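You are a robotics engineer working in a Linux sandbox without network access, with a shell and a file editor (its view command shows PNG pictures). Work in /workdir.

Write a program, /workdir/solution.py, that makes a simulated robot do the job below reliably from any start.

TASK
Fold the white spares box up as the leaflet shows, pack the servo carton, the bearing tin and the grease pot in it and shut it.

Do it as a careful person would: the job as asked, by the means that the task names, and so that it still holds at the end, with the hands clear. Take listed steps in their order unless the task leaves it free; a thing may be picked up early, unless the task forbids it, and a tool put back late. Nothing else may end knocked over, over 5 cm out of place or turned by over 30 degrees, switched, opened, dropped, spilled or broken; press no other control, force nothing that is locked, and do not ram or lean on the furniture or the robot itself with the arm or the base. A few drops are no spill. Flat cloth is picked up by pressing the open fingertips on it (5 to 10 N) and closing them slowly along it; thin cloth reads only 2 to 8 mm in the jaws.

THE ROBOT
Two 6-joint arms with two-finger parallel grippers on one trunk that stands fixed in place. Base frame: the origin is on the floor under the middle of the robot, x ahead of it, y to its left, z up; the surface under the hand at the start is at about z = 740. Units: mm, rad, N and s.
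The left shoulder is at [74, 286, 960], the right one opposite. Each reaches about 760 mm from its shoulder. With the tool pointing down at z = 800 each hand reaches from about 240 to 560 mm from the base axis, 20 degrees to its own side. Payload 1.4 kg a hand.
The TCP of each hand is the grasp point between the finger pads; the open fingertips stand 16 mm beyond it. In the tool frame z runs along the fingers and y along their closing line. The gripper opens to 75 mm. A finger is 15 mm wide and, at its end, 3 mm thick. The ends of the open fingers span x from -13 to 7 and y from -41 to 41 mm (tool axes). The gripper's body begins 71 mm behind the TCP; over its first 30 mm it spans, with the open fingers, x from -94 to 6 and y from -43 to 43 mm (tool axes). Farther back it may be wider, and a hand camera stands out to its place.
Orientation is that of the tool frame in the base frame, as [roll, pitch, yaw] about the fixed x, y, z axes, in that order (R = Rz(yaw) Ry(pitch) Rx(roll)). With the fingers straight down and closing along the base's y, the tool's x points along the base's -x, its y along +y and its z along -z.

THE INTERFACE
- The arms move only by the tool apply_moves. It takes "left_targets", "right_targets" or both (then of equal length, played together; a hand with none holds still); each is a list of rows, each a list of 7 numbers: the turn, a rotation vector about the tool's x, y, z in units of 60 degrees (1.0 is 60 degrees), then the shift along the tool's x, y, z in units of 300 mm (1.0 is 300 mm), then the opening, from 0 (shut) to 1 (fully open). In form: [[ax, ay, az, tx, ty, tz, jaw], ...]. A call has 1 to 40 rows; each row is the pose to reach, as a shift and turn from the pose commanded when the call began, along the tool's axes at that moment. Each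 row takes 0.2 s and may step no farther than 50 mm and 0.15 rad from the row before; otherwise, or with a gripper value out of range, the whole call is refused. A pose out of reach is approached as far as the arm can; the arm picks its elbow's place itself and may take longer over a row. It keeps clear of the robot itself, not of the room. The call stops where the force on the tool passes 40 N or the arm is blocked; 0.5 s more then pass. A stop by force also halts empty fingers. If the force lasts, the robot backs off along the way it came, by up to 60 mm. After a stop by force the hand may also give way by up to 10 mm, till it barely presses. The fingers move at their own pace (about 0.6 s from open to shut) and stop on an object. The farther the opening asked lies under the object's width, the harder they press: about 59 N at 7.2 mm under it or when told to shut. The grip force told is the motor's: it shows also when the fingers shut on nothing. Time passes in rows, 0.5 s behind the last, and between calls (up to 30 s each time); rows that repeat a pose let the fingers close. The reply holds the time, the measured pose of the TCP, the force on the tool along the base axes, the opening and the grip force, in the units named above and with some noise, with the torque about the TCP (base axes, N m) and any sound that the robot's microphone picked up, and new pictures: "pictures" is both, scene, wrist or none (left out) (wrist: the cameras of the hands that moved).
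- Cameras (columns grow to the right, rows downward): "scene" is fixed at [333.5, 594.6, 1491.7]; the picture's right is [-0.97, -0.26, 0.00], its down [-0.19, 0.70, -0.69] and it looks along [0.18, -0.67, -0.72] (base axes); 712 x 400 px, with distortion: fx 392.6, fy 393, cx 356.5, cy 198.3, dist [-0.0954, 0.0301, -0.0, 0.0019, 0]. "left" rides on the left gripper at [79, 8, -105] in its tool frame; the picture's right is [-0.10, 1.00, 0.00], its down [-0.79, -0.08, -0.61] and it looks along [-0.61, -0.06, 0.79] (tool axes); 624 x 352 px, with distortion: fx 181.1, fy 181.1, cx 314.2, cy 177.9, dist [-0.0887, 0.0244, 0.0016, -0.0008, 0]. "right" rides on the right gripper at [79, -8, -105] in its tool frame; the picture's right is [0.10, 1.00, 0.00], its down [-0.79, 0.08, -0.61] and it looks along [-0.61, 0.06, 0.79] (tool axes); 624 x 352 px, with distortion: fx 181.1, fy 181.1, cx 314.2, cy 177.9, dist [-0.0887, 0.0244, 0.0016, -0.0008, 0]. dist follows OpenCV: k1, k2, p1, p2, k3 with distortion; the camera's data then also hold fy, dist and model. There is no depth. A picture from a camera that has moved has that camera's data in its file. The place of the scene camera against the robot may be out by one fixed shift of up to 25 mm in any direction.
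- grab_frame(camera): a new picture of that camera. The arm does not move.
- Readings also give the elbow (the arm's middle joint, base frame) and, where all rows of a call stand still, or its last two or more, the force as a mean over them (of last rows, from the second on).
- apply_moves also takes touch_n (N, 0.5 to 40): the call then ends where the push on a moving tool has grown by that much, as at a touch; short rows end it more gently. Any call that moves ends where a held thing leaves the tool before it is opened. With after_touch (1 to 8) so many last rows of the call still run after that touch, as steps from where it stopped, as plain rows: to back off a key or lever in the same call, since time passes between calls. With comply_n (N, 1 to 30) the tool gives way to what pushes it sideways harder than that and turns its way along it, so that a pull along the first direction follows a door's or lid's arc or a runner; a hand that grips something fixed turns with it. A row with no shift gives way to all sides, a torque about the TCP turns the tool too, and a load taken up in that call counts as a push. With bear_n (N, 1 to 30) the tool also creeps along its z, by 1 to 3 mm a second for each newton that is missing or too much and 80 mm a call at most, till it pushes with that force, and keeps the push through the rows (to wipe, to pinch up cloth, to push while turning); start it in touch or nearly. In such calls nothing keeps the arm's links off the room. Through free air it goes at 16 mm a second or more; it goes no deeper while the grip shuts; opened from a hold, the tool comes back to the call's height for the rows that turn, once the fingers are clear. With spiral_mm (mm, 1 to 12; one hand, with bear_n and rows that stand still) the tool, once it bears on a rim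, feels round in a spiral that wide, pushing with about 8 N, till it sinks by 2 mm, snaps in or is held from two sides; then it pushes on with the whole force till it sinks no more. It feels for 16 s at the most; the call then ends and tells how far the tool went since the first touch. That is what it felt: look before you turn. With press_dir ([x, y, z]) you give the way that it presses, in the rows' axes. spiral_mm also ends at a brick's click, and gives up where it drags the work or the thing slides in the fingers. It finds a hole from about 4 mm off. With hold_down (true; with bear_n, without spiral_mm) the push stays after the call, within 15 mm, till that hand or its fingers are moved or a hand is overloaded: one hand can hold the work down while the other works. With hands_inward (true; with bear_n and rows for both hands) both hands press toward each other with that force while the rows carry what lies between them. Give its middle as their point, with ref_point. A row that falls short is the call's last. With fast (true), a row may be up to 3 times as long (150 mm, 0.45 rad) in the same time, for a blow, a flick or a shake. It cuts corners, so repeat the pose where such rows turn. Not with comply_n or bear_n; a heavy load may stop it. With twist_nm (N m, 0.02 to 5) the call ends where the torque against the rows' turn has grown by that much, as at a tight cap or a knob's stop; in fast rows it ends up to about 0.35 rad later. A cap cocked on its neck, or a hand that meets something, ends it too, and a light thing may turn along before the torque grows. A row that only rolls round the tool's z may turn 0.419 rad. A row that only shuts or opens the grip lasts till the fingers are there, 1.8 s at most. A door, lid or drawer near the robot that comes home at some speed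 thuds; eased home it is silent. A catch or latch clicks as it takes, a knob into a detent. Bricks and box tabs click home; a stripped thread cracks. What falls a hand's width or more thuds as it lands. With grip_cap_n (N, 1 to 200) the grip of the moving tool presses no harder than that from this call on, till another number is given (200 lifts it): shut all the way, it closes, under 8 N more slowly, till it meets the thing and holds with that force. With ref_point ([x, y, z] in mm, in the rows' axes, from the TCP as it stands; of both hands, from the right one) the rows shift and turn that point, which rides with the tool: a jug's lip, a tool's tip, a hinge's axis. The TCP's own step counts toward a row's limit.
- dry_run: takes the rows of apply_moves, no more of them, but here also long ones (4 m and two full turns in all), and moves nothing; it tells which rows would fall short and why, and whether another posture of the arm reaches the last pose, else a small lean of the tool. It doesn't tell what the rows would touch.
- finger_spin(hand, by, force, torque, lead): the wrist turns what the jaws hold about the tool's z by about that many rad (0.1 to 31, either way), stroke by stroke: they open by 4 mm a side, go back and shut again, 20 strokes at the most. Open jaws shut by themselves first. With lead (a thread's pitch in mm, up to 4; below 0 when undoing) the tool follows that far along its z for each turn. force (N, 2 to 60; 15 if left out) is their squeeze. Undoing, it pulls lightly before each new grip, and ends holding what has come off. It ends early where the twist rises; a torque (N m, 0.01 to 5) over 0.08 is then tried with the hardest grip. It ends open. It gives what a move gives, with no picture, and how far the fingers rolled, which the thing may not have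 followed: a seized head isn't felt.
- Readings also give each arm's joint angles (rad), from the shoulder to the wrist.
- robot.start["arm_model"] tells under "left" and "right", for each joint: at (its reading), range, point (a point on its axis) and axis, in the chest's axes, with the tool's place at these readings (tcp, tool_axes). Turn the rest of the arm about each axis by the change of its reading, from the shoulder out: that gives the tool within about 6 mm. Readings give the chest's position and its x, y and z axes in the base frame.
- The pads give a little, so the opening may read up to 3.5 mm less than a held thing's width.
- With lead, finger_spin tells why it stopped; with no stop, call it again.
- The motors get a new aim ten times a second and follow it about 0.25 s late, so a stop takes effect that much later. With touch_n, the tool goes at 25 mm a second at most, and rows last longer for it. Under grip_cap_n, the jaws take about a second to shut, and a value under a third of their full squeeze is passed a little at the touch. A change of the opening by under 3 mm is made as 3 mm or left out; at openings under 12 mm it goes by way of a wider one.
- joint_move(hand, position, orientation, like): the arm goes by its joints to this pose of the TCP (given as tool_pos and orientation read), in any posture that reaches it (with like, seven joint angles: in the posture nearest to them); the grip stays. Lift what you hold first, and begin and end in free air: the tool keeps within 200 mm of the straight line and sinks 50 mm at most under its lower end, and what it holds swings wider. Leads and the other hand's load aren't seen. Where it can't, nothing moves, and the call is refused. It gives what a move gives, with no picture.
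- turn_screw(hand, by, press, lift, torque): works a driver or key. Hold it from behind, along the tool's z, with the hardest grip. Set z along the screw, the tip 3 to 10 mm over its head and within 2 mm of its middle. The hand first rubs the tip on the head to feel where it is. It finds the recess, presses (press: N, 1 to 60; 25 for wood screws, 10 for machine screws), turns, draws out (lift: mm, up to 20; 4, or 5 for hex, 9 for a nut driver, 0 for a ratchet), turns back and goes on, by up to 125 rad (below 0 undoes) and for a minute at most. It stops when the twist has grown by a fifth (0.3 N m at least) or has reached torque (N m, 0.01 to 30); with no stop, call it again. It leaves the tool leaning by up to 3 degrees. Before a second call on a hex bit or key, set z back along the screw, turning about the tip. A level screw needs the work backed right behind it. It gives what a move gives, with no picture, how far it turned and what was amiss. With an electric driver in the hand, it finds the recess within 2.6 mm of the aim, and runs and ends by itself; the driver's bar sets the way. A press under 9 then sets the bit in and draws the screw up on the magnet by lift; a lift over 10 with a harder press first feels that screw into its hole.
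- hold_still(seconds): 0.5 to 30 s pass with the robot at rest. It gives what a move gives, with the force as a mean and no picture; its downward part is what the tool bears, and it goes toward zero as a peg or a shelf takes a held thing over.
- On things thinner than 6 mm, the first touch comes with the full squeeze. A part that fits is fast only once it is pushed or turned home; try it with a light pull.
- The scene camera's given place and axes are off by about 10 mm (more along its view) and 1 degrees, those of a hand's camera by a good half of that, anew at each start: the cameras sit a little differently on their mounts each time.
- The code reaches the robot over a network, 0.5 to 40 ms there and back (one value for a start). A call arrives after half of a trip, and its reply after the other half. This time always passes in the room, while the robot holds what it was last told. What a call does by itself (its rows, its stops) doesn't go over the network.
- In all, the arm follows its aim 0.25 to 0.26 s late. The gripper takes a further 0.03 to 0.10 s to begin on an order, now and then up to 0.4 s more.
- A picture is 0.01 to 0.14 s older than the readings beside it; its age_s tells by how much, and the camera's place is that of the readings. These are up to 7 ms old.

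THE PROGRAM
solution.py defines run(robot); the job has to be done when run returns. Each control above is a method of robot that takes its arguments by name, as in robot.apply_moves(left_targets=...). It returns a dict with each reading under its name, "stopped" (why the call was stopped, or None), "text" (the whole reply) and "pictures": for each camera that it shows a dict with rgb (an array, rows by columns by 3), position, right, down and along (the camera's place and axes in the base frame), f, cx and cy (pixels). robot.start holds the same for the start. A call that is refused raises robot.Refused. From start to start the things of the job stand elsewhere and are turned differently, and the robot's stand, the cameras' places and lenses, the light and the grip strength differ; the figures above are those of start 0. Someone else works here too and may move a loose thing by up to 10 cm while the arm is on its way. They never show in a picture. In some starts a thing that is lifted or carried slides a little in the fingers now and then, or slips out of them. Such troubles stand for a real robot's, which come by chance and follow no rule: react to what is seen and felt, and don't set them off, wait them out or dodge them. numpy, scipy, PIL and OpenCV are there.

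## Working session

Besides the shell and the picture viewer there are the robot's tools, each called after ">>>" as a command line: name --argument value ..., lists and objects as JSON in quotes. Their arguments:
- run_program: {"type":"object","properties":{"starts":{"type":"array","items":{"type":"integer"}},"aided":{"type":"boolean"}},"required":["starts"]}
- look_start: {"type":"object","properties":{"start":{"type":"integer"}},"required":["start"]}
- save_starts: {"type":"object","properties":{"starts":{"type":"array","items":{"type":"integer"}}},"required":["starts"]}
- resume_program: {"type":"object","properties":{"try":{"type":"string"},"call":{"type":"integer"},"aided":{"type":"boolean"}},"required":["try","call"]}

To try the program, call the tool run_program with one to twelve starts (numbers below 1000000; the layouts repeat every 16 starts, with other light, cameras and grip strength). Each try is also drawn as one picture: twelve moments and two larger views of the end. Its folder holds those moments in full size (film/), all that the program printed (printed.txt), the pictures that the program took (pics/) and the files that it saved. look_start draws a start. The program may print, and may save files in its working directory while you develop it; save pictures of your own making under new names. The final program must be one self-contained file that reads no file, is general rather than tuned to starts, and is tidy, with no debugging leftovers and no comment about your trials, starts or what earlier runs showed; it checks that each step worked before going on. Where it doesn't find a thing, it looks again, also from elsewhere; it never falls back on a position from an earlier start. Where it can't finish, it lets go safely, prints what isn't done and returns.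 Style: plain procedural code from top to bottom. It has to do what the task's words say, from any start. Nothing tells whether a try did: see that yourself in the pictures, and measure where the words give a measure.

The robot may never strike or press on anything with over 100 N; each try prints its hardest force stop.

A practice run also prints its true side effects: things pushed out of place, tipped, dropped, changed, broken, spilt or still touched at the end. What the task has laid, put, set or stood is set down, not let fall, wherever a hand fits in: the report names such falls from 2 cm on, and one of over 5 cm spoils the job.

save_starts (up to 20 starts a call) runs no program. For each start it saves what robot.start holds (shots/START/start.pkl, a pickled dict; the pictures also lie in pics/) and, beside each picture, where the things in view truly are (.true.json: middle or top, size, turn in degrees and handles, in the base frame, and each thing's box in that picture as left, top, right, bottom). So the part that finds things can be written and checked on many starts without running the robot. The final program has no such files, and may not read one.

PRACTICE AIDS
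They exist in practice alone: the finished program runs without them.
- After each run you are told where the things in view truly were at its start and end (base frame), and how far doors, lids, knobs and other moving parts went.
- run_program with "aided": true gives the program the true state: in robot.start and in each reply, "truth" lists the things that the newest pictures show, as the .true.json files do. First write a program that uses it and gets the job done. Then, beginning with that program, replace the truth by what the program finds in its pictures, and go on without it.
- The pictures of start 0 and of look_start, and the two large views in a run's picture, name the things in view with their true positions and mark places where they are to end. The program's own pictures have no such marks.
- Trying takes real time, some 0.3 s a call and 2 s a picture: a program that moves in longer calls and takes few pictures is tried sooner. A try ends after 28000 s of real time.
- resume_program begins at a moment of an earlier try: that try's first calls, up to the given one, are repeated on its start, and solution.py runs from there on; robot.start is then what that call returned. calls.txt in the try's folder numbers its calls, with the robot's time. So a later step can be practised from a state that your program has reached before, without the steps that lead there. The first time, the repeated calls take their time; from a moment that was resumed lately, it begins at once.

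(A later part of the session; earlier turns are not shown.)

```bash
cd /workdir; wc src/*.py; cat mk.sh; cat src/f_lid.py
```

```text
   399   2386  17863 src/a_core.py
   485   3428  25472 src/b_vision.py
   232   1237   9384 src/c_poses.py
   289   1837  13813 src/d_ready.py
   391   2638  18342 src/e_fold.py
   321   1966  14553 src/f_lid.py
    92    426   5324 src/z_dbg.py
  2209  13918 104751 total
#!/bin/bash
# dev build; print() of the job is silenced (goes to out.txt by mishap)
cd /workdir; cat src/[a-z]_*.py > solution.py; echo "print=lambda *a:None" >> solution.py; for a in "$@"; do echo "$a" >> solution.py; done; python -m py_compile solution.py


# ------------------------------------------------------------------- the lid

def lid_frame(back, lid):
    """Origin on the lid's crease; axes across the lid, along it and out of its inner face."""
    return vec(0, *(vec(74.1, 1.5) + 51 * way2(back))), about("x", back + lid)


def lid_slope():
    return fold("back") + fold("lid")


def raise_lid(end):
    """Tip the box to get a finger under its lid, and swing the lid and the back wall up."""
    hand, other = S["hands"]
    origin, axes = plan_frame()
    foot, first = vec(0, -75.6, 0), lid_slope()

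    def grip(tilt, down=0.0):
        turn = about("x", tilt)
        return at(0, -70.6, 21, 0, (0, 0), 5, (0, 0, -down), frame=(origin + axes @ (foot - turn @ foot), axes @ turn))

    def pose(y, z, forward=0.0, up=0.0):
        return at(0, y, z, 0, (0, -45), 0, (0, -forward, up))

    def pushing(degrees, force):
        (c, s), back = way2(degrees), min(degrees, 92)
        y, z = vec(74.1, 1.5) + 51 * way2(back) + 112 * way2(degrees) + 3 * vec(s, -c)
        return pose(y, z - 0.6 * max(45 - degrees, 0), force * s, force * c)

    pinch_front(0)
    travel({hand: [pose(335, 90)]})
    if first < 8:
        move({other: [grip(10)], hand: [pose(325, 18)]}, step=10)
    move({hand: [pose(325, 16), pose(250, 16)]}, step=15)
    tsay("  tilted")  #D
    move({other: [grip(0, 5)], hand: [pose(243, 20, 0, 0.6)]}, step=10)
    expect("back", 48, 20)
    expect("lid", 0.6 * max(end - 104, 0), 10)
    move({hand: [pushing(a, 1.7) for a in (25, 45, 60, 75)]}, step=20)
    steer(hand, [pushing(a, 2 if a < 95 else 2.7) for a in np.arange(end, 84, -12)[::-1]], 5, 2)
    move({hand: [pushing(a, 0) for a in (100, 85, 70, 55)] + [pose(235, 120), pose(270, 165), pose(265, 225)]}, step=20)
    tsay("  let go")  #D
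    let_go(other)


def flatten_lid():
    """Lay the lid on the table again, to work on its flap."""
    hand, other = S["hands"]

    def pose(degrees, force=0.0):
        c, s = way2(degrees)
        return at(0, 74 + 120 * c, 3 + 120 * s, 0, (0, -10), 0, (0, force * s, -force * c))

    first = max(fold("back") + 15, 30)
    pinch_front(0, 5)
    expect("back", 4, 12)
    travel({hand: [raised(pose(first), 215)]})
    move({hand: [pose(first)]})
    move({hand: [pose(a, force) for a, force in ((45, 0.5), (30, 1), (15, 2), (0, 4)) if a < first]}, step=12, rest=15)
    move({hand: [pose(15, 1), pose(30), pose(45), pose(62)]}, step=12)
    let_go(other)


def fold_flap():
    hand, other = S["hands"]
    if fold("flap") < 15:
        expect("flap", 19, 15)
        nip(hand, (0, 262.6), (0, 1), 43.4, 0, (0, 0))
    else:
        hold(other, 0, 175, 0, (5, 28))
        bend_over(hand, other, "flap", (0, 262.6), (0, 1), 43.4, 0, (0, -10), 275, 170, 4)
    expect("back", fold("back"), 3)


def turn_box():
    park(S["hands"][0])
    slide_box(S["shut place"], 50)
    S["stage"] = "turned" if lies_at(S["shut place"], 40, 10) else "turning"
    expect("back", fold("back"), 7)
    expect("lid", fold("lid"), 5)


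def on_wing(side, back, lid, wing, jaw, away=0.0, force=(0, 0, 0), cross=0.0, aside=0.0):
    """Fingers astride a wing, from the flap's end or (with cross) more from its outer edge."""
    origin, axes = lid_frame(back, lid)
    out, along, (c, s) = vec(side * way2(wing)[0], 0, way2(wing)[1]), vec(0, 1, 0), way2(wing / 26 - 5 - cross)
    up, across = c * along - s * out, c * out + s * along
    up = unit(up + 0.06 * (wing / 90) ** 2 * side * np.cross(along, out))
    tip = vec((87.2 + aside) * side, 107, 0) + 38 * out + away * up
    return placed(origin + axes @ tip, axes @ np.array([across, np.cross(-up, across), -up]).T, jaw, force)


def wings_in():
    return lid_slope() > 126 and min(fold("wing-"), fold("wing+")) > 75


def take_wing(side, folds, wing):
    """Shut a hand's fingers, which stand astride a wing, on it."""
    hand = S["hands"][side > 0]
    move({hand: [on_wing(side, *folds, wing, 0, 0, (0, -1.5 * (side < 0), 0))]}, step=8, rest=4, grip_cap_n=200)
    tsay("  pinched j%.1f %s" % (opening(hand), ints((hand_pose(hand)[0] - aimed_pose(hand)[0]) @ plan_frame()[1])))  #D
    if not 0.8 < opening(hand) < 8:
        raise Trouble("the fingers did not get a wing")


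def lift_by_wing(rest, taken, wing):
    """Pull the lid upright by one wing: a flat one is hooked by its end, a bent one taken by its outer edge."""
    hand = S["hands"][0]

    def hook(share, gap, depth=15, pull=0.0):
        (origin, axes), (c, s) = lid_frame(*rest + share * (taken - rest)), way2(wing)
        edge = origin + axes @ vec(-87.2 - 35 * c, 119, 35 * s)
        tip, tool, jaw, force = reachable(hand, at(*edge, wing, (0, 0), 66, (0, -pull, 0)))
        return tip + tool @ vec(0, S["mirror"] * (gap - jaw / 2), depth), tool, jaw, force

    if wing < 25:
        travel({hand: [raised(aimed_pose(hand), 190), hook(0, 14, -40)]})
        move({hand: [hook(0, 14), hook(0.1, 0, 17, 0.5), hook(0.4, 0, 15, 1), hook(0.7, 0, 14, 1.5)]}, step=12, rest=1)
        tsay("  hooked")  #D
        tip, tool, _, force = on_wing(-1, *taken, wing, 0, 0, (0, -1.5, 0))
        move({hand: [(tip + 7 * unit(force), tool, 18, force)]}, step=8)
    else:
        travel({hand: [on_wing(-1, *rest, wing, 45, 45, cross=45)]})
        move({hand: [on_wing(-1, *rest, wing, 45, -5, cross=45)]}, step=15)
        move({hand: [on_wing(-1, *rest, wing, 0, -5, cross=45)]}, rest=5, grip_cap_n=12)
        tsay("  nipped j%.1f" % opening(hand))  #D
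        move({hand: [on_wing(-1, *rest + f * (taken - rest), wing, 0, -3, (0, -1.5 * f, 0), 45 * (1 - f))
                     for f in (0.25, 0.5, 0.75, 1)]}, step=10)
    take_wing(-1, taken, wing)


def tuck_wings():
    """Take a wing in each hand, turn them in together, and carry the lid down till they are between the side walls."""
    hand, other = S["hands"]
    wing = {side: fold(panel("wing", side)) for side in (-1, 1)}
    sides, rest = {hand: -1, other: 1}, vec(fold("back"), fold("lid"))
    taken = rest + max(108 - rest.sum(), 0) * vec(0.8, 0.2)
    taken += max(84 - taken[0], 0) * vec(0.5, 0)

    def both(folds, angles, inward=0.0, down=0.0, jaw=0.0):
        return {h: [on_wing(side, *folds, max(wing[side], angle), jaw, 0, (-side * inward * (angle / 90) ** 2, -0.4 * down, -down))
                    for angle in angles] for h, side in sides.items()}

    def lowered():
        for back, lid in ((91, 26), (94, 34), (95, 41), (95, 48), (94, 55), (92, 62)):
            move(both((back, max(lid, taken[1])), (92,), 2.5, 1.5), step=8, rest=1)
            tsay("  %d,%d %s" % (back, lid, " ".join("%s j%.1f" % (ints((hand_pose(h)[0] - aimed_pose(h)[0]) @ plan_frame()[1]), opening(h)) for h in S["hands"])))  #D
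            if np.mean([hand_pose(h)[0][2] - aimed_pose(h)[0][2] for h in HANDS]) > 15:
                return False
        return True

    pinch_front(58, 5, -18)
    for name, spread in (("back", 20), ("lid", 20), ("wing-", 35), ("wing+", 35)):
        expect(name, fold(name), spread)
    lift_by_wing(rest, taken, wing[-1])

    # The hands need room between the box and the robot's chest, so the box is pushed out first.
    before, shift = hand_pose(other)[0], vec(max(S["tuck depth"] - S["x"][BOX], 0), 0, 0)
    move({hand: [on_wing(-1, *taken, wing[-1], 0, 0, (0, -0.5, -2))], other: [(*aimed_pose(other)[:3], np.zeros(3))]})
    S["x"][BOX] += shift[0]
    move({hand: [on_wing(-1, *taken, wing[-1], 0, 0, (0, -0.5, -2))],
          other: [(aimed_pose(other)[0] + shift + UP, *aimed_pose(other)[1:3], 1.5 * unit(shift))]}, step=10, rest=1)
    S["x"][BOX:BOX + 2] += (hand_pose(other)[0] - before - shift)[:2]
    tsay("  slid %s" % ints(S["x"][PLACE]))  #D
    move({hand: [on_wing(-1, *taken, wing[-1], 0, 0, (0, -0.5, -2))]})
    let_go(other)
    travel({other: [at(150, -40, 150, 180, (0, 0), 40), on_wing(1, *taken, wing[1], 55, 50)]})
    move({other: [on_wing(1, *taken, wing[1], 55)]}, step=15)
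    take_wing(1, taken, wing[1])

    loosen_box(8, 2)
    for name, degrees, spread in (("back", 43, 5), ("lid", 25, 12), ("wing-", 50, 12), ("wing+", 50, 12)):
        know(name, degrees, spread)
    may_spring_back()
    for name, degrees, spread in (("back", 85, 3), ("lid", 62, 12), ("wing-", 88, 2), ("wing+", 88, 2)):
        know(name, degrees, spread)
    thickness = sum(map(opening, HANDS))
    for angles in ((0, 30, 60, 80, 95), (80, 70, 96), (80, 70, 97)):
        move(both(taken, angles, 3, 1), step=10, rest=2)
        tsay("  twisted %s" % " ".join("%s j%.1f" % (ints((hand_pose(h)[0] - aimed_pose(h)[0]) @ plan_frame()[1]), opening(h)) for h in S["hands"]))  #D
        # Jaws that are forced open tell that the inner fingers are caught on the flap's edges.
        if sum(map(opening, HANDS)) > thickness + 1.9 and angles[-1] < 97:
            continue
        if lowered():
            break
        move(both((94, max(taken[1], 30)), (90,)), step=10)
    move(both((92, 62), (90,)))

    # Only the outer fingers go aside, so far that wings which spring out again cannot catch between the jaws.
    move({h: [on_wing(side, 92, 62, 90, jaw, aside=jaw / 2 - 3) for jaw in (12, 24, 36, 48, 60)] for h, side in sides.items()}, rest=2)
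    tsay("  open")  #D
    move({h: [on_wing(side, 92, 62, 90, 60, 24, aside=29), on_wing(side, 92, 62, 90, 60, 28, aside=58)] for h, side in sides.items()}, step=10)
    tsay("  off")  #D
    move({h: [raised(on_wing(side, 84, 45, 90, 60, 28, aside=66), 185)] for h, side in sides.items()})


def push_lid():
    """Cradle the corner of lid and flap between the fingers and push it down into the box, the flap inward."""
    hand, other = S["hands"]

    def cradle(total, inward=0.0, down=0.0, out=0.0, width=34):
        elevation = np.interp(total, (145, 165, 180), (104, 112, 100))
        corner = vec(74.1, 1.5) + 51 * way2(84) + 137.5 * way2(total) + 2 * way2(total - 45)
        q, p = width * way2(total - elevation)
        y, z = corner + (q * way2(total + 90) - p * way2(total)) / 2 + out * way2(elevation + 20)
        return at(0, y, z, 0, (0, elevation - 90), width, (0, inward, -down))

    park(other)
    total = lid_slope()
    expect("lid", 90, 15)
    know("back", 84, 3)
    if total < 170:
        travel({hand: [raised(aimed_pose(hand), 190), cradle(total, out=45, width=46)]})
        move({hand: [cradle(total, out=10, width=42), cradle(total, 1), cradle(total, 1.5, 2)]}, step=10, rest=1)
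        for slope, inward, down in ((150, 1.5, 3), (157, 2, 3), (165, 2, 4), (171, 1, 5)):
            if slope > total:
                move({hand: [cradle(slope, inward, down)]}, step=8, rest=1)
                tsay("  %d %s" % (slope, ints((hand_pose(hand)[0] - aimed_pose(hand)[0]) @ plan_frame()[1])))  #D
        lift_off(hand, height=105)
        loosen_box(6, 1)
    travel({hand: [raised(aimed_pose(hand), max(fingers(hand)[2], 105)), at(0, -38, 105, 0, (0, 8))]})
    move({hand: [at(0, -38, 66, 0, (0, 8)), at(0, -38, 52, 0, (0, 8), 0, (0, 0, -10))]}, step=10, rest=10)
    tsay("  pressed %s" % ints(fingers(hand)))  #D
    lift_off(hand, height=120)


def work_on_lid():
    if not wings_in():
        return tuck_wings() if lies_at(S["shut place"], 22, 10) else turn_box()
    push_lid()


# -------------------------------------------------------------------- the job

def get_ready():
    S["tag"] = "find"  #D
    find_blank()
    learn_mounts()
    meet_blank()
    survey([(30, 20, 80, 40, 0)])
    gauge()  #D
    S["tag"] = "clear"  #D
    clear_table()
    S["tag"] = "drag"  #D
    meet_blank()
    settle_blank()
    gauge()  #D
    observe()
    checkpoint("ready")  #D


def fold_body():
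    S["place"] = S["blank place"] if fold(panel("side", 1)) < 70 else S["body place"]
    for side in (1, -1):
        persist("fold up side wall %d" % side, lambda: fold(panel("side", side)) > 70, fold_side, side, tries=10)
        S["place"] = S["body place"]
        persist("slide the box back", lambda: rolled() or lies_at(S["place"], 14, 6), drag_blank, S["place"])
    persist("lift the edge of the front", lambda: rolled() or front_edge()[1] > 14, lift_front_edge)
    for end in (1, -1):
        persist("fold in the ears %d" % end, lambda: min(ear_angles(end)) >= 62, fold_ears, end)
    persist("raise the front", lambda: fold("front") > 24, raise_front)
    persist("crease the top of the front", lambda: fold("top") > 30 and curl() > 48, crease_top)
    for side in (1, -1):
        if fold(panel("side", side)) < 77 and not rolled():
            attempt("set a side wall upright", right_side, side)
            observe()
    persist("roll the front over and lock it", locked, lock_front, tries=12)
    persist("press the back ears in", lambda: min(ear_angles(1)) > 88, press_ears)


def fold_lid():
    S["stage"], S["place"] = "lid", S["lid place"]
    persist("slide the box over", lambda: lies_at(S["place"], 20, 6), slide_box, S["place"])
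    if fold("flap") < 15:
        persist("raise the back wall", lambda: fold("back") > 27, raise_lid, 112)
    if fold("flap") <= 88:
        persist("lay the lid down", lambda: fold("back") < 12, flatten_lid)
    persist("fold the flap", lambda: fold("flap") > 88, fold_flap, tries=10)
    persist("raise the lid", lambda: fold("back") > 32, raise_lid, 120)


def pack_box():
    S["place"] = None
    persist("turn the box", lambda: lies_at(S["shut place"], 14, 6), turn_box)
    S["stage"], S["place"] = "turned", S["shut place"]
    persist("pack the parts", lambda: all(map(packed, PARTS)), pack)


def shut_box():
    S["place"] = None
    persist("shut the lid", lambda: wings_in() and lid_slope() > 174, work_on_lid, tries=13)
    park(*HANDS)


def look_afresh():
    """Doubt every fold that nothing holds in place, and look again."""
    free = ["back", "lid"] * (S["stage"] != "body") + ["side-", "side+", "front"] * (not locked())
    for name in free + ["back ear-", "back ear+"]:
        expect(name, fold(name), 16)
    observe()


def run(robot):
    jobs = [("lay the flat box ready", get_ready), ("fold the walls", fold_body), ("fold the lid", fold_lid),
            ("pack the parts", pack_box), ("shut the box", shut_box)]
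    begin(robot)
    try:
        while jobs:
            aim, job = jobs[0]
            if not attempt(aim, job):
                if job is not get_ready:
                    look_afresh()
                job()
            jobs.pop(0)
        print("The box is folded, packed and shut.")
    except Exception as trouble:
        fatal(trouble)  #D
        withdraw()
        print("Gave up: %s.  Not done: %s." % (trouble, ", ".join(aim for aim, _ in jobs)))
```

```bash
cd /workdir; cat src/c_poses.py; cat src/z_dbg.py
```

```text
# ---------------------------------------------------------- poses about the box
# These are given in the box frame with x away from the robot while the box lies flat.  Where
# the lid points to the right, everything is mirrored and the hands change roles.

def plan_frame(place=None):
    x, y, yaw = S["x"][PLACE] if place is None else place
    return vec(x, y, TABLE), rot(UP * yaw) @ np.diag([S["mirror"], 1, 1])


def placed(tip, tool, jaw, force=(0, 0, 0), frame=None):
    origin, axes = frame or plan_frame()
    return origin + axes @ tip, axes @ tool * vec(1, S["mirror"], 1), jaw, axes @ vec(*force)


def at(x, y, z, heading, lean=(0, 0), jaw=0.0, force=(0, 0, 0), pad=0, frame=None):
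    """A hand's pose; with pad (1 or -1) the place is that of one finger."""
    tool = tool_axes(heading, lean)
    return placed(vec(x, y, z) - tool[:, 1] * pad * jaw / 2, tool, jaw, force, frame)


def fingers(hand, pad=0):
    """Where a hand's fingertips are in the box frame; with pad, one of them."""
    (tip, tool), (origin, axes) = hand_pose(hand), plan_frame()
    return (tip + tool[:, 1] * pad * S["mirror"] * opening(hand) / 2 - origin) @ axes


def opening(hand):
    return S["reply"][hand + "_opening"]


def panel(name, side):
    """The name of the far (1) or near (-1) one of a pair of panels."""
    return name + ("+" if side * S["mirror"] > 0 else "-")


def table_place(x, y, degrees):
    """A place for the box, mirrored if need be."""
    return vec(x, y * S["mirror"], np.radians(90 + (degrees - 90) * S["mirror"]))


def way_to(goal, start=None):
    change = goal - (S["x"][PLACE] if start is None else start)
    return vec(*change[:2], wrap(change[2]))


def lies_at(goal, shift, degrees):
    change = way_to(goal)
    return np.hypot(*change[:2]) < shift and abs(change[2]) < np.radians(degrees)


def bearing(hand, point):
    """The direction (degrees) and distance of a point from an arm's foot."""
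    out = point[:2] - S["model"][hand]["points"][0, :2]
    return np.degrees(np.arctan2(out[1], out[0])), np.linalg.norm(out)


def wrist_turn(hand, pose):
    """By how many degrees a hand with its fingers down is turned on its arm."""
    heading = np.arctan2(-pose[1][1, 0], -pose[1][0, 0])
    return abs(np.degrees(wrap(heading - np.radians(bearing(hand, pose[0])[0]))))


def over(hand, x, y, z, turn=0.0, lean=(0, 0), jaw=JAW):
    """A pose over a point of the table that comes easily to the arm."""
    return vec(x, y, TABLE + z), tool_axes(bearing(hand, vec(x, y))[0] + turn, lean), jaw, np.zeros(3)


def raised(pose, height, jaw=None):
    """The pose at another height over the table, with no force."""
    return vec(*pose[0][:2], TABLE + height), pose[1], pose[2] if jaw is None else jaw, np.zeros(3)


def park(*hands):
    travel({hand: [over(hand, 330, 340 * SIDE[hand], 170)] for hand in hands})


def standing_by(hand):
    """A pose close by, but out of the other hand's way."""
    tip, *rest = viewpoint(hand)
    return (tip + vec(0, 80 * SIDE[hand], 0), *rest)


def come_over(hand, pose):
    """Bring a hand to a pose while the other makes room."""
    travel({other: [pose if other == hand else standing_by(other)] for other in HANDS})


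def lift_off(*hands, height=85):
    """Stop pushing and go straight up."""
    move({hand: [(*aimed_pose(hand)[:3], np.zeros(3)), raised(aimed_pose(hand), height)] for hand in hands})


def let_go(hand, height=85):
    move({hand: [(*aimed_pose(hand)[:3], np.zeros(3))]})
    move({hand: [(*aimed_pose(hand)[:2], 30, np.zeros(3))]}, rest=2, grip_cap_n=200)
    lift_off(hand, height=height)


def withdraw():
    """Whatever the hands were doing: slacken, open them a little and take them up."""
    for hand in sorted(HANDS, key=lambda hand: -hand_pose(hand)[0][2]):
        tip, tool = hand_pose(hand)
        loose = (tip, tool, min(opening(hand) + 14, JAW), np.zeros(3))
        for aside in (0, 50, 100):
            try:
                move({hand: [(*hand_pose(hand), *loose[2:])]}, rest=2, grip_cap_n=200)
                move({hand: [raised((tip + vec(0, aside * SIDE[hand], 0), *loose[1:]), max(tip[2] - TABLE + 45, 125))]})
                break
            except (Trouble, S["robot"].Refused):
                resync(hand)


def attempt(aim, step, *arguments):
    """Run a step; if it goes wrong, take the hands away.  Tells whether it ran through."""
    try:
        step(*arguments)
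        return True
    except (Trouble, S["robot"].Refused) as trouble:
        print("While trying to %s: %s" % (aim, trouble))
        mishap(trouble)  #D
        withdraw()
        loosen_box(15, 5)
        return False


def hold(hand, x, y, heading, lean):
    """Press a flat panel to the table with closed fingers."""
    pose = at(x, y, CARD + 1, heading, lean, 0, (0, 0, -16))
    come_over(hand, raised(pose, 85))
    move({hand: [raised(pose, -3), pose]})


def braced(hand, other, pose):
    """Move one hand while the other, which holds the box down, takes up half of its push."""
    tip, tool, jaw, force = aimed_pose(other)
    move({hand: [pose], other: [(tip, tool, jaw, force[:3] * UP - pose[3] * vec(0.5, 0.5, 0))]}, step=8, rest=1)


def steer(hand, poses, within=4.0, tries=3):
    """Follow poses against a load, adding the force that each miss shows to be lacking."""
    extra = np.zeros(3)
    for tip, tool, jaw, force in poses:
        for _ in range(tries):
            move({hand: [(tip, tool, jaw, force + extra)]}, step=8, rest=1)
            miss = tip - hand_pose(hand)[0]
            now, _, axes, points = forward(hand, S["aim"][hand])
            levers = np.cross(axes, now - points)
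            tsay("  miss %s F%s j%.0f" % (ints(miss @ plan_frame()[1]), ints((force + extra) @ plan_frame()[1]), opening(hand)))  #D
            extra = extra + 0.8 * np.linalg.solve(levers.T @ (levers / STIFFNESS[:, None]), miss)
            extra *= min(1.0, 5 / (np.linalg.norm(extra) + 1e-9))
            if np.linalg.norm(miss) < within:
                break


# ------------------------------------------------------- looking and checking

def viewpoint(hand, higher=0):
    """The pose from which a hand looks at the box in the present stage of the job."""
    stage = "open" if S["stage"] == "lid" and fold("back") > 20 else S["stage"]
    lid_hand, front_hand = {
        "body": ((-35, 150, 125, 0, (0, -12), JAW), (-35, -150, 130, 0, (0, 12), JAW)),
        "lid": ((20, 230, 120, 0, (0, -12), JAW), (10, -110, 125, 0, (0, 12), JAW)),
        "open": ((-40, 330, 200, 0, (0, -15), JAW), (20, -110, 135, 0, (0, 12), JAW)),
        "turning": ((-170, -10, 170, 75, (12, 0), JAW), (170, -30, 170, 90, (-12, 0), JAW)),
        "turned": ((-165, 45, 145, 45, (25, 25), JAW), (160, 20, 140, 180, (-35, 0), 0))}[stage]
    pose = at(*(lid_hand if hand == S["hands"][0] else front_hand))
    return raised(pose, pose[0][2] - TABLE + higher)


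def matched(found):
    return found[2] > max(100, 0.42 * found[3])


def may_spring_back():
    """Keep what is expected so far as a rival to what will be expected next."""
    S["rival"] = S["x"].copy(), S["cov"].copy()


def weigh_rival(shots):
    """The fit of the pictures; where there are two beliefs, the one that they bear out better is kept."""
    trials = []
    for S["x"], S["cov"] in [(S["x"], S["cov"])] + [S["rival"]] * bool(S["rival"]):
        loosen_box(3, 1.5)
        trials.append((fit(shots), S["x"], S["cov"]))
    if S["rival"]: say("  rivals", [t[0][2:] for t in trials])  #D
    found, S["x"], S["cov"] = max(trials, key=lambda trial: trial[0][2] - 0.4 * trial[0][3])
    S["rival"] = None
    return found


def observe():
    """Take both hands back and find how the box lies and is folded; look from farther off if it is not there."""
    for higher in (0, 90, 40):
        if not attempt("look at the box", travel, {hand: [viewpoint(hand, higher)] for hand in HANDS}):
            continue
        shots = [snap(camera) for camera in HANDS + ("scene",) * (higher > 0)]
        for hand in HANDS:
            if np.abs(read_joints(hand) - S["aim"][hand]).max() > 0.04:
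                say("  DESYNC", hand)  #D
                resync(hand)
        found = weigh_rival(shots)
        if not matched(found):
            loosen_box(60, 20)
            found = max([fit(shots, find_box(shot, range(-45, 46, 5))) for shot in shots], key=lambda found: found[2])
        found = judge(found)  #D
        if matched(found):
            S["x"], S["cov"] = found[:2]
            return
        for name in CREASES:
            expect(name, fold(name), 10 * (fold(name) > 10 or "ear" not in name))
    raise Trouble("the box was not found again")


def persist(aim, done, step, *arguments, tries=7):
    """Repeat a step until the pictures show that its aim is reached."""
    if not aim.startswith(S.get("skip", "")): return  #D
    if S.get("skip") and not aim.startswith("slide the box o"): S["stage"] = S["stage0"]  #D
    S["tag"], S["skip"] = aim, ""  #D
    for _ in range(tries):
        if done():
            return checkpoint(aim)  #D
            return
        if S["place"] is not None and not lies_at(S["place"], 36, 12):
            attempt("slide the box back", slide_box if locked() else drag_blank, S["place"])
        else:
            attempt(aim, step, *arguments)
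        observe()
    if not done():
        raise Trouble("could not " + aim)
    checkpoint(aim)  #D


# ---- development only
import pickle, copy, time
np.set_printoptions(suppress=True)
LOG=[]; OUT=[]; SEEN={}; CK={}; TRUE={}; THINGS={}
FIX=False
def ints(v): return ','.join('%d'%round(float(a)) for a in v)
def note(kind,reply,shot=None,x=None):
    e={'kind':kind,'tag':S.get('tag'),'x':(S['x'] if x is None else x).copy(),'aim':dict(S['aim']),'stage':S.get('stage')}
    if reply is not None:
        e['reply']={k:v for k,v in reply.items() if k not in('pictures','text')}
        for t in reply.get('truth',[]):
            THINGS[t['name']]=t
            if 'now' in t and t['name'][17:] in NAMES: TRUE[NAMES[t['name'][17:]]]=t['now']
        for k,v in reply.items():
            if (k in('heard','stopped') or 'out of reach' in k) and v: say('!!',k[:12],str(v)[:90])
    if kind=='snap': e['shot']={k:v for k,v in shot.items() if k not in('smooth','level','robot')}; e['cov']=S['cov'].copy()
    LOG.append(e)
def say(*a):
    OUT.append(' '.join(str(np.round(v,1)) if isinstance(v,(np.ndarray,float)) else str(v) for v in a))
def dump():
    pickle.dump({'ck':CK,'log':LOG,'S':{k:v for k,v in S.items() if k not in('robot','reply')}},open('log.pkl','wb'))
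    open('out.txt','w').write('\n'.join(OUT)+'\n')
NAMES={'left side':'side-','right side':'side+','left front ear':'front ear-','right front ear':'front ear+','left back ear':'back ear-','right back ear':'back ear+','front wall':'front','wall top':'top','inner wall':'inner','back wall':'back','lid':'lid','lid flap':'flap','left lid wing':'wing-','right lid wing':'wing+'}
def short(k): return k.replace(' ear','E').replace('front','F').replace('back','B').replace('side','S').replace('wing','W').replace('inner','I').replace('top','T')
def tsay(label):
    b=THINGS.get('white spares box'); now={k:round(v) for k,v in TRUE.items()}
    if b: now['box']='%d,%d,%d,%d'%(b['centre'][0],b['centre'][1],b['yaw'],b['tilt'])
    ch={k:v for k,v in now.items() if (v!=SEEN.get(k) if k=='box' else abs(v-SEEN.get(k,0))>1)}; SEEN.update(ch)
    say(label,'|',' '.join('%s=%s'%(short(k),v) for k,v in sorted(ch.items())))
def tplace(t):
    p=vec(*t['centre'][:2],np.radians(t['yaw']))
    if 'gauge' not in S: return p
    a,b=S['gauge']; d=wrap(b[2]-a[2]); return vec(*(b[:2]+rot(UP*d)[:2,:2]@(p-a)[:2]),p[2]+d)
def gauge():
    if 'white spares box' in THINGS:
        S.pop('gauge',None); S['gauge']=(tplace(THINGS['white spares box']),S['x'][PLACE].copy()); say('gauge',ints(way_to(S['gauge'][1],S['gauge'][0])*(1,1,57.3)),'at',ints(S['gauge'][1]*(1,1,57.3)))
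def spotted(name,found):
    if name in THINGS:
        d=found[0]-tplace(THINGS[name]); say('  seen',name,ints(found[0][:2]),'err',ints(d[:2]),'%d'%((np.degrees(d[2])+90)%180-90) if 'cart' in name else '','e%.1f'%found[1])
def judge(found):
    x=found[0]; note('fit',None,x=x); o='OBS t%d %d/%d'%(S['reply'].get('clock',0),found[2],found[3])
    if 'white spares box' in THINGS:
        e=way_to(x[PLACE],tplace(THINGS['white spares box'])); bad={k:np.degrees(x[FOLD+CREASES.index(k)])-v for k,v in TRUE.items()}
        o+=' err '+ints(e*(1,1,57.3))+' '+' '.join('%s%+d'%(short(k),v) for k,v in bad.items() if abs(v)>3.5)
        wrong=[k for k,v in bad.items() if abs(v)>(22 if k in('top','inner') else 12)]
        if wrong or np.hypot(*e[:2])>12:
            o+=' VIS!'
            if FIX:
                for k,v in TRUE.items(): x[FOLD+CREASES.index(k)]=np.radians(v)
                if np.hypot(*e[:2])>12: x[PLACE]-=e
                found=(x,found[1],1000,1000)
    tsay(o); return found
def mishap(t):
    import traceback; tsay('TROUBLE %s %s'%(str(t)[:110],[(f.name,f.lineno) for f in traceback.extract_tb(t.__traceback__)][1:3]))
    if True:
        for h in HANDS: snap(h)
    if globals().get('ONCE'): raise KeyboardInterrupt
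class Counted:
    def __init__(s,r,n): s.r=r; s.n=n; s.Refused=r.Refused; s.start=r.start
    def __getattr__(s,k):
        f=getattr(s.r,k)
        def g(**kw):
            r=f(**kw); s.n+=1
            return r
        return g
def checkpoint(name):
    if 'RESUME' in globals() and S['robot'].n==N0[0]: return
    CK[name]=(S['robot'].n,copy.deepcopy({k:({a:b for a,b in v.items() if a!='pictures'} if k=='reply' else v) for k,v in S.items() if k!='robot'}),dict(TRUE),dict(THINGS))
    say('CK',name,S['robot'].n); dump()
    if name==globals().get('STOP'): raise KeyboardInterrupt
N0=[0]
def go(prefix):
    S['skip']=prefix; S['stage0']=S['stage']; fold_body(); fold_lid(); pack_box(); shut_box()
def fatal(e):
    import traceback; say('EXC',repr(e)[:150],[(f.name,f.lineno) for f in traceback.extract_tb(e.__traceback__)][1:])
    try: S['tag']='exc'; [snap(c) for c in HANDS+('scene',)]; tsay('at exc')
    except Exception: pass
job=run
def run(robot):
    t0=time.time()
    try:
        if 'RESUME' in globals():
            import base64
            n,st,tr,th=pickle.loads(base64.b64decode(RESUME)); S['fallen']=set(); S.update(st); TRUE.update(tr); THINGS.update(th); S['robot']=Counted(robot,n); N0[0]=n
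            exec(ENTRY,globals())
        else: job(Counted(robot,0))
        tsay('DONE')
    except KeyboardInterrupt: pass
    except Exception as e: fatal(e)
    say('END wall %d cpu %d clock %d'%(time.time()-t0,time.process_time(),S['reply'].get('clock',0)),' '.join('%s=%d'%(short(k),v) for k,v in sorted(TRUE.items()))); dump()
```

```bash
cd /workdir; grep -n "press the back" runs/070_start41/out.txt | head; awk '/press the back/{f=1} f' runs/070_start41/out.txt | cut -c1-220 | head -90
```

```text
171:CK press the back ears in 434
CK press the back ears in 434
OBS t701 717/1075 err -1,1,0  | box=389,-63,0,0
CK slide the box over 446
  tilted | box=390,-81,-1,7 lid=2
  miss 1,4,-3 F0,-2,0 j0 | box=389,-78,-1,0 lid=73
  miss 0,3,-1 F0,-1,0 j0 | 
  miss 2,0,0 F0,-1,0 j0 | lid=83
  miss 1,-2,4 F0,-1,-1 j0 | lid=93
  let go | B=10 box=389,-76,-1,0
OBS t734 729/1144 err -1,0,0 B-3 lid+5 | box=389,-67,0,0 lid=41
  tilted | box=389,-68,-1,0
  miss 1,5,-4 F0,-2,0 j0 | lid=86
  miss -1,5,-1 F0,-1,0 j0 | 
  miss 0,-2,2 F0,0,0 j0 | lid=92
  miss 2,-3,3 F0,0,0 j0 | lid=100
  let go | 
OBS t767 591/1135 err 0,0,0 B+7 lid-15 VIS! | lid=49
  tilted | 
  miss 2,6,-3 F0,-2,0 j0 | box=389,-68,-2,0 lid=88
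  miss 0,4,-2 F0,0,0 j0 | 
  miss -1,-1,3 F0,0,0 j0 | lid=95
  miss 0,-3,3 F0,0,0 j0 | lid=101
  let go | B=7
OBS t802 567/1039 err 0,-1,1 B+24 lid-38 VIS! | I=98 lid=51
CK raise the back wall 507
OBS t831 685/1060 err -1,1,0  | B=3 box=390,-71,-2,0 lid=8
CK lay the lid down 523
  shut w67.0 in-22.1 F1,1,27 | box=390,-70,-2,3 flap=2 lid=0
  up w56.3 | flap=48
OBS t850 703/1068 err 1,1,0  | box=389,-75,-2,0 flap=20 lid=8
  touch 42,1 off 0.9 | box=389,-75,-2,3 lid=0
  aim 37 m124 l0.0 got 37 35,14 | flap=40
  aim 55 m116 l-0.1 got 51 27,22 | flap=54
  aim 69 m116 l0.3 got 66 18,28 | flap=69
  aim 84 m115 l0.1 got 80 7,30 | flap=83
  aim 98 m114 l0.1 got 94 -2,30 | flap=98
  aim 112 m115 l0.0 got 111 -10,28 | flap=115
  aim 129 m111 l0.0 got 128 -17,24 | flap=131
  aim 146 m106 l0.0 got 145 -23,18 | flap=148
  aim 163 m101 l0.0 got 160 -26,11 | flap=163
  aim 170 m99 l0.0 got 168 -27,7 | flap=171
OBS t888 736/1194 err 0,1,0  | box=389,-76,-2,0 flap=101 lid=8
CK fold the flap 560
  tilted | box=390,-75,-2,0 I=100
  miss 2,9,-5 F0,-3,0 j0 | lid=19
  miss 1,5,-2 F0,0,0 j0 | 
  miss 0,-3,4 F0,2,0 j0 | 
  miss -2,-2,3 F0,1,0 j0 | 
  miss 2,-3,3 F0,1,0 j0 | 
  let go | 
OBS t921 763/1246 err -1,-1,0  | I=98
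  tilted | box=390,-77,-2,0
  miss 2,10,-4 F0,-3,0 j0 | 
  miss 0,7,-2 F0,0,0 j0 | 
  miss 1,-6,4 F0,2,0 j0 | 
  miss -3,-2,2 F0,1,0 j0 | 
  miss 3,-2,2 F0,1,0 j0 | 
  let go | 
OBS t957 775/1247 err -1,0,1 lid-4 | box=390,-77,-3,0
  tilted | box=390,-78,-3,0
  miss 3,9,-4 F0,-3,0 j0 | 
  miss 1,6,-1 F0,0,0 j0 | 
  miss 0,-4,4 F0,2,0 j0 | 
  miss -2,-2,2 F0,1,0 j0 | 
  miss 2,-2,2 F0,1,0 j0 | 
  let go | 
OBS t993 759/1250 err 0,0,0 lid-3 | 
  tilted | box=390,-76,-3,0
  miss 2,9,-6 F0,-3,0 j0 | 
  miss -1,5,-2 F0,-1,0 j0 | 
  miss 0,-4,6 F0,1,-1 j0 | 
  miss -1,-2,4 F0,0,0 j0 | 
  miss 3,-1,2 F0,1,0 j0 | 
  let go | 
OBS t1028 748/1248 err 0,-1,0 lid-3 | 
  tilted | 
  miss 2,8,-3 F0,-3,0 j0 | 
  miss 0,6,-1 F0,0,0 j0 | 
  miss 2,-4,2 F0,2,0 j0 | 
  miss 0,-1,1 F0,0,0 j0 | 
  miss 1,-2,3 F0,0,0 j0 | 
  let go | box=391,-76,-3,0
OBS t1063 763/1243 err -1,-1,0 lid-3 | 
  tilted | box=391,-77,-4,0 T=82
  miss 2,9,-3 F0,-3,0 j0 | 
  miss 0,5,-2 F0,0,0 j0 | 
  miss 1,-4,4 F0,2,0 j0 | 
  miss -1,-1,1 F0,1,0 j0 | 
  miss 2,-2,2 F0,1,0 j0 | 
  let go | 
```

```bash
cd /workdir; sed -n 120,172p runs/070_start41/out.txt | cut -c1-220; tail -3 runs/070_start41/out.txt | cut -c1-400; cd dev; python v2.py 70_start41 | tail -60 | cut -c1-150
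```

```text
    aim 116 got 121 effort 1.2 | FE+=140
    aim 130 got 133 effort 0.9 | FE+=151
OBS t491 599/826 err -1,2,0  | FE+=78 S+=83
CK fold in the ears -1 325
  miss 3,-2,-5 F0,4,2 j0 | BE+=80 box=410,27,19,0 F=4 I=36 T=10
  miss 3,-5,-1 F0,4,0 j0 | F=12 I=41 T=14
  miss 3,-2,4 F1,3,0 j0 | F=24 I=43
  miss 0,0,0 F1,3,1 j0 | F=46 I=36 T=12
  miss -3,-5,-4 F1,2,0 j0 | F=71 FE+=86 FE-=83 I=32 S+=81 T=10
  miss -3,-2,-3 F1,2,-1 j0 | F=87 FE+=89 FE-=89
OBS t517 622/962 err 0,0,0 I-6 | F=42 FE+=78 FE-=77 I=21 T=4
CK raise the front 342
  clamped -7,-110,34 j2.7 | I=9 T=15
  72 wall 31 r49.7 push 4.1 j2.5 | F=32 T=31
  88 wall 30 r51.1 push 4.6 j2.5 | T=49
  105 wall 29 r51.4 push 5.1 j2.5 | F=28 T=67
  122 wall 32 r52.0 push 5.7 j2.7 | F=30 I=14 T=79
  up -8,-82,54 j2.3 | F=77 FE+=86 FE-=85 I=6 T=40
OBS t548 639/984 err 0,-1,0 I-6 T+5 | F=40 FE+=78 FE-=77 I=15
CK crease the top of the front 361
  miss -8,-2,-5 F3,0,0 j0 | box=419,28,19,0 FE+=82 FE-=88 S+=87 S-=92
  miss -9,-2,-5 F2,0,-1 j0 | 
OBS t576 661/999 err -1,-1,0 I-7 T+5 | FE+=78 FE-=77 S+=83 S-=82
  miss 3,-2,3 F0,2,-1 j48 | BE+=71 box=420,27,19,0 F=57 FE+=83 FE-=80 I=19 S-=78 T=43
  miss 3,-4,2 F0,2,-1 j48 | F=75 FE+=87 FE-=85 T=46
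  miss 3,-3,0 F0,2,-1 j48 | F=88 FE+=92 FE-=99 I=21
  miss 3,-5,-2 F0,4,-1 j45 | box=419,27,19,0 F=91 FE+=99 FE-=101 I=24 S-=81 T=49
  miss 3,-5,-2 F0,3,-1 j45 | 
  miss 3,-3,-2 F0,2,-4 j49 | I=35 S-=83 T=54
  miss 3,-3,-1 F0,2,-4 j49 | 
  miss 3,-3,-6 F1,1,-5 j47 | FE+=97 I=42
  miss 4,-3,-5 F1,1,-7 j47 | I=45 S-=85 T=56
  miss 0,-2,17 F2,1,-9 j41 | F=88 FE+=90 FE-=90 S+=90 S-=90 T=96
  miss 0,-1,15 F1,0,-4 j41 | I=43
!! stopped stopped in row 3 (right hand): the held thing left the tool; the commanded pose is now the
  miss 0,-3,9 F0,2,-4 j34 | box=419,28,19,0 I=49
  miss 1,-2,8 F0,1,-2 j34 | 
  miss 1,-3,1 F-1,0,2 j28 | I=54
  -5,-65,21 j16.4 g39 | box=419,30,19,1 I=85 T=82
!! right hand o row 1 (row 1: the arm can't take that pose from this posture; short by 0.0 mm and 0.052 ra
  -3,-69,14 j8.4 g43 | box=419,30,18,0 F=90 I=109 S+=88 S-=88 T=71
  lean 5 -2,-67,15 j10.3 g26 | box=421,30,19,0 I=104 T=77
!! heard click, click
  lean 13 -2,-64,15 j15.3 g29 | box=421,36,18,0 I=100 T=80
  lean 16 -2,-66,14 j17.6 g11 | box=420,36,18,0
  rivals [(628, 997), (565, 948)]
OBS t634 628/997 err -1,-1,0 BE++7 | box=419,36,18,0
CK roll the front over and lock it 415
  pressed -83,30,30 | BE-=172 box=420,34,18,0
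  pressed 85,27,34 | BE+=172 BE-=100 box=421,34,17,0
OBS t686 672/1035 err -2,-1,1  | BE+=100
CK press the back ears in 434
OBS t701 717/1075 err -1,1,0  | box=389,-63,0,0
at exc | 
DONE | 
END wall 2635 cpu 137 clock 1406 B=3 BE+=98 BE-=99 flap=100 F=89 FE+=89 FE-=89 I=96 lid=21 S+=88 S-=88 T=82 W+=0 W-=0
| find: 0s 1l 2r 3l 4r 5l 6l 7l 8l 9r 10l 11r | clear: 12r 13r 14r 15r 16r 17r 18r 19r 20r | drag: 21l 22r 23l 24r 25l 26r 27l 28l 29l 30l 31r 32r 33r
```

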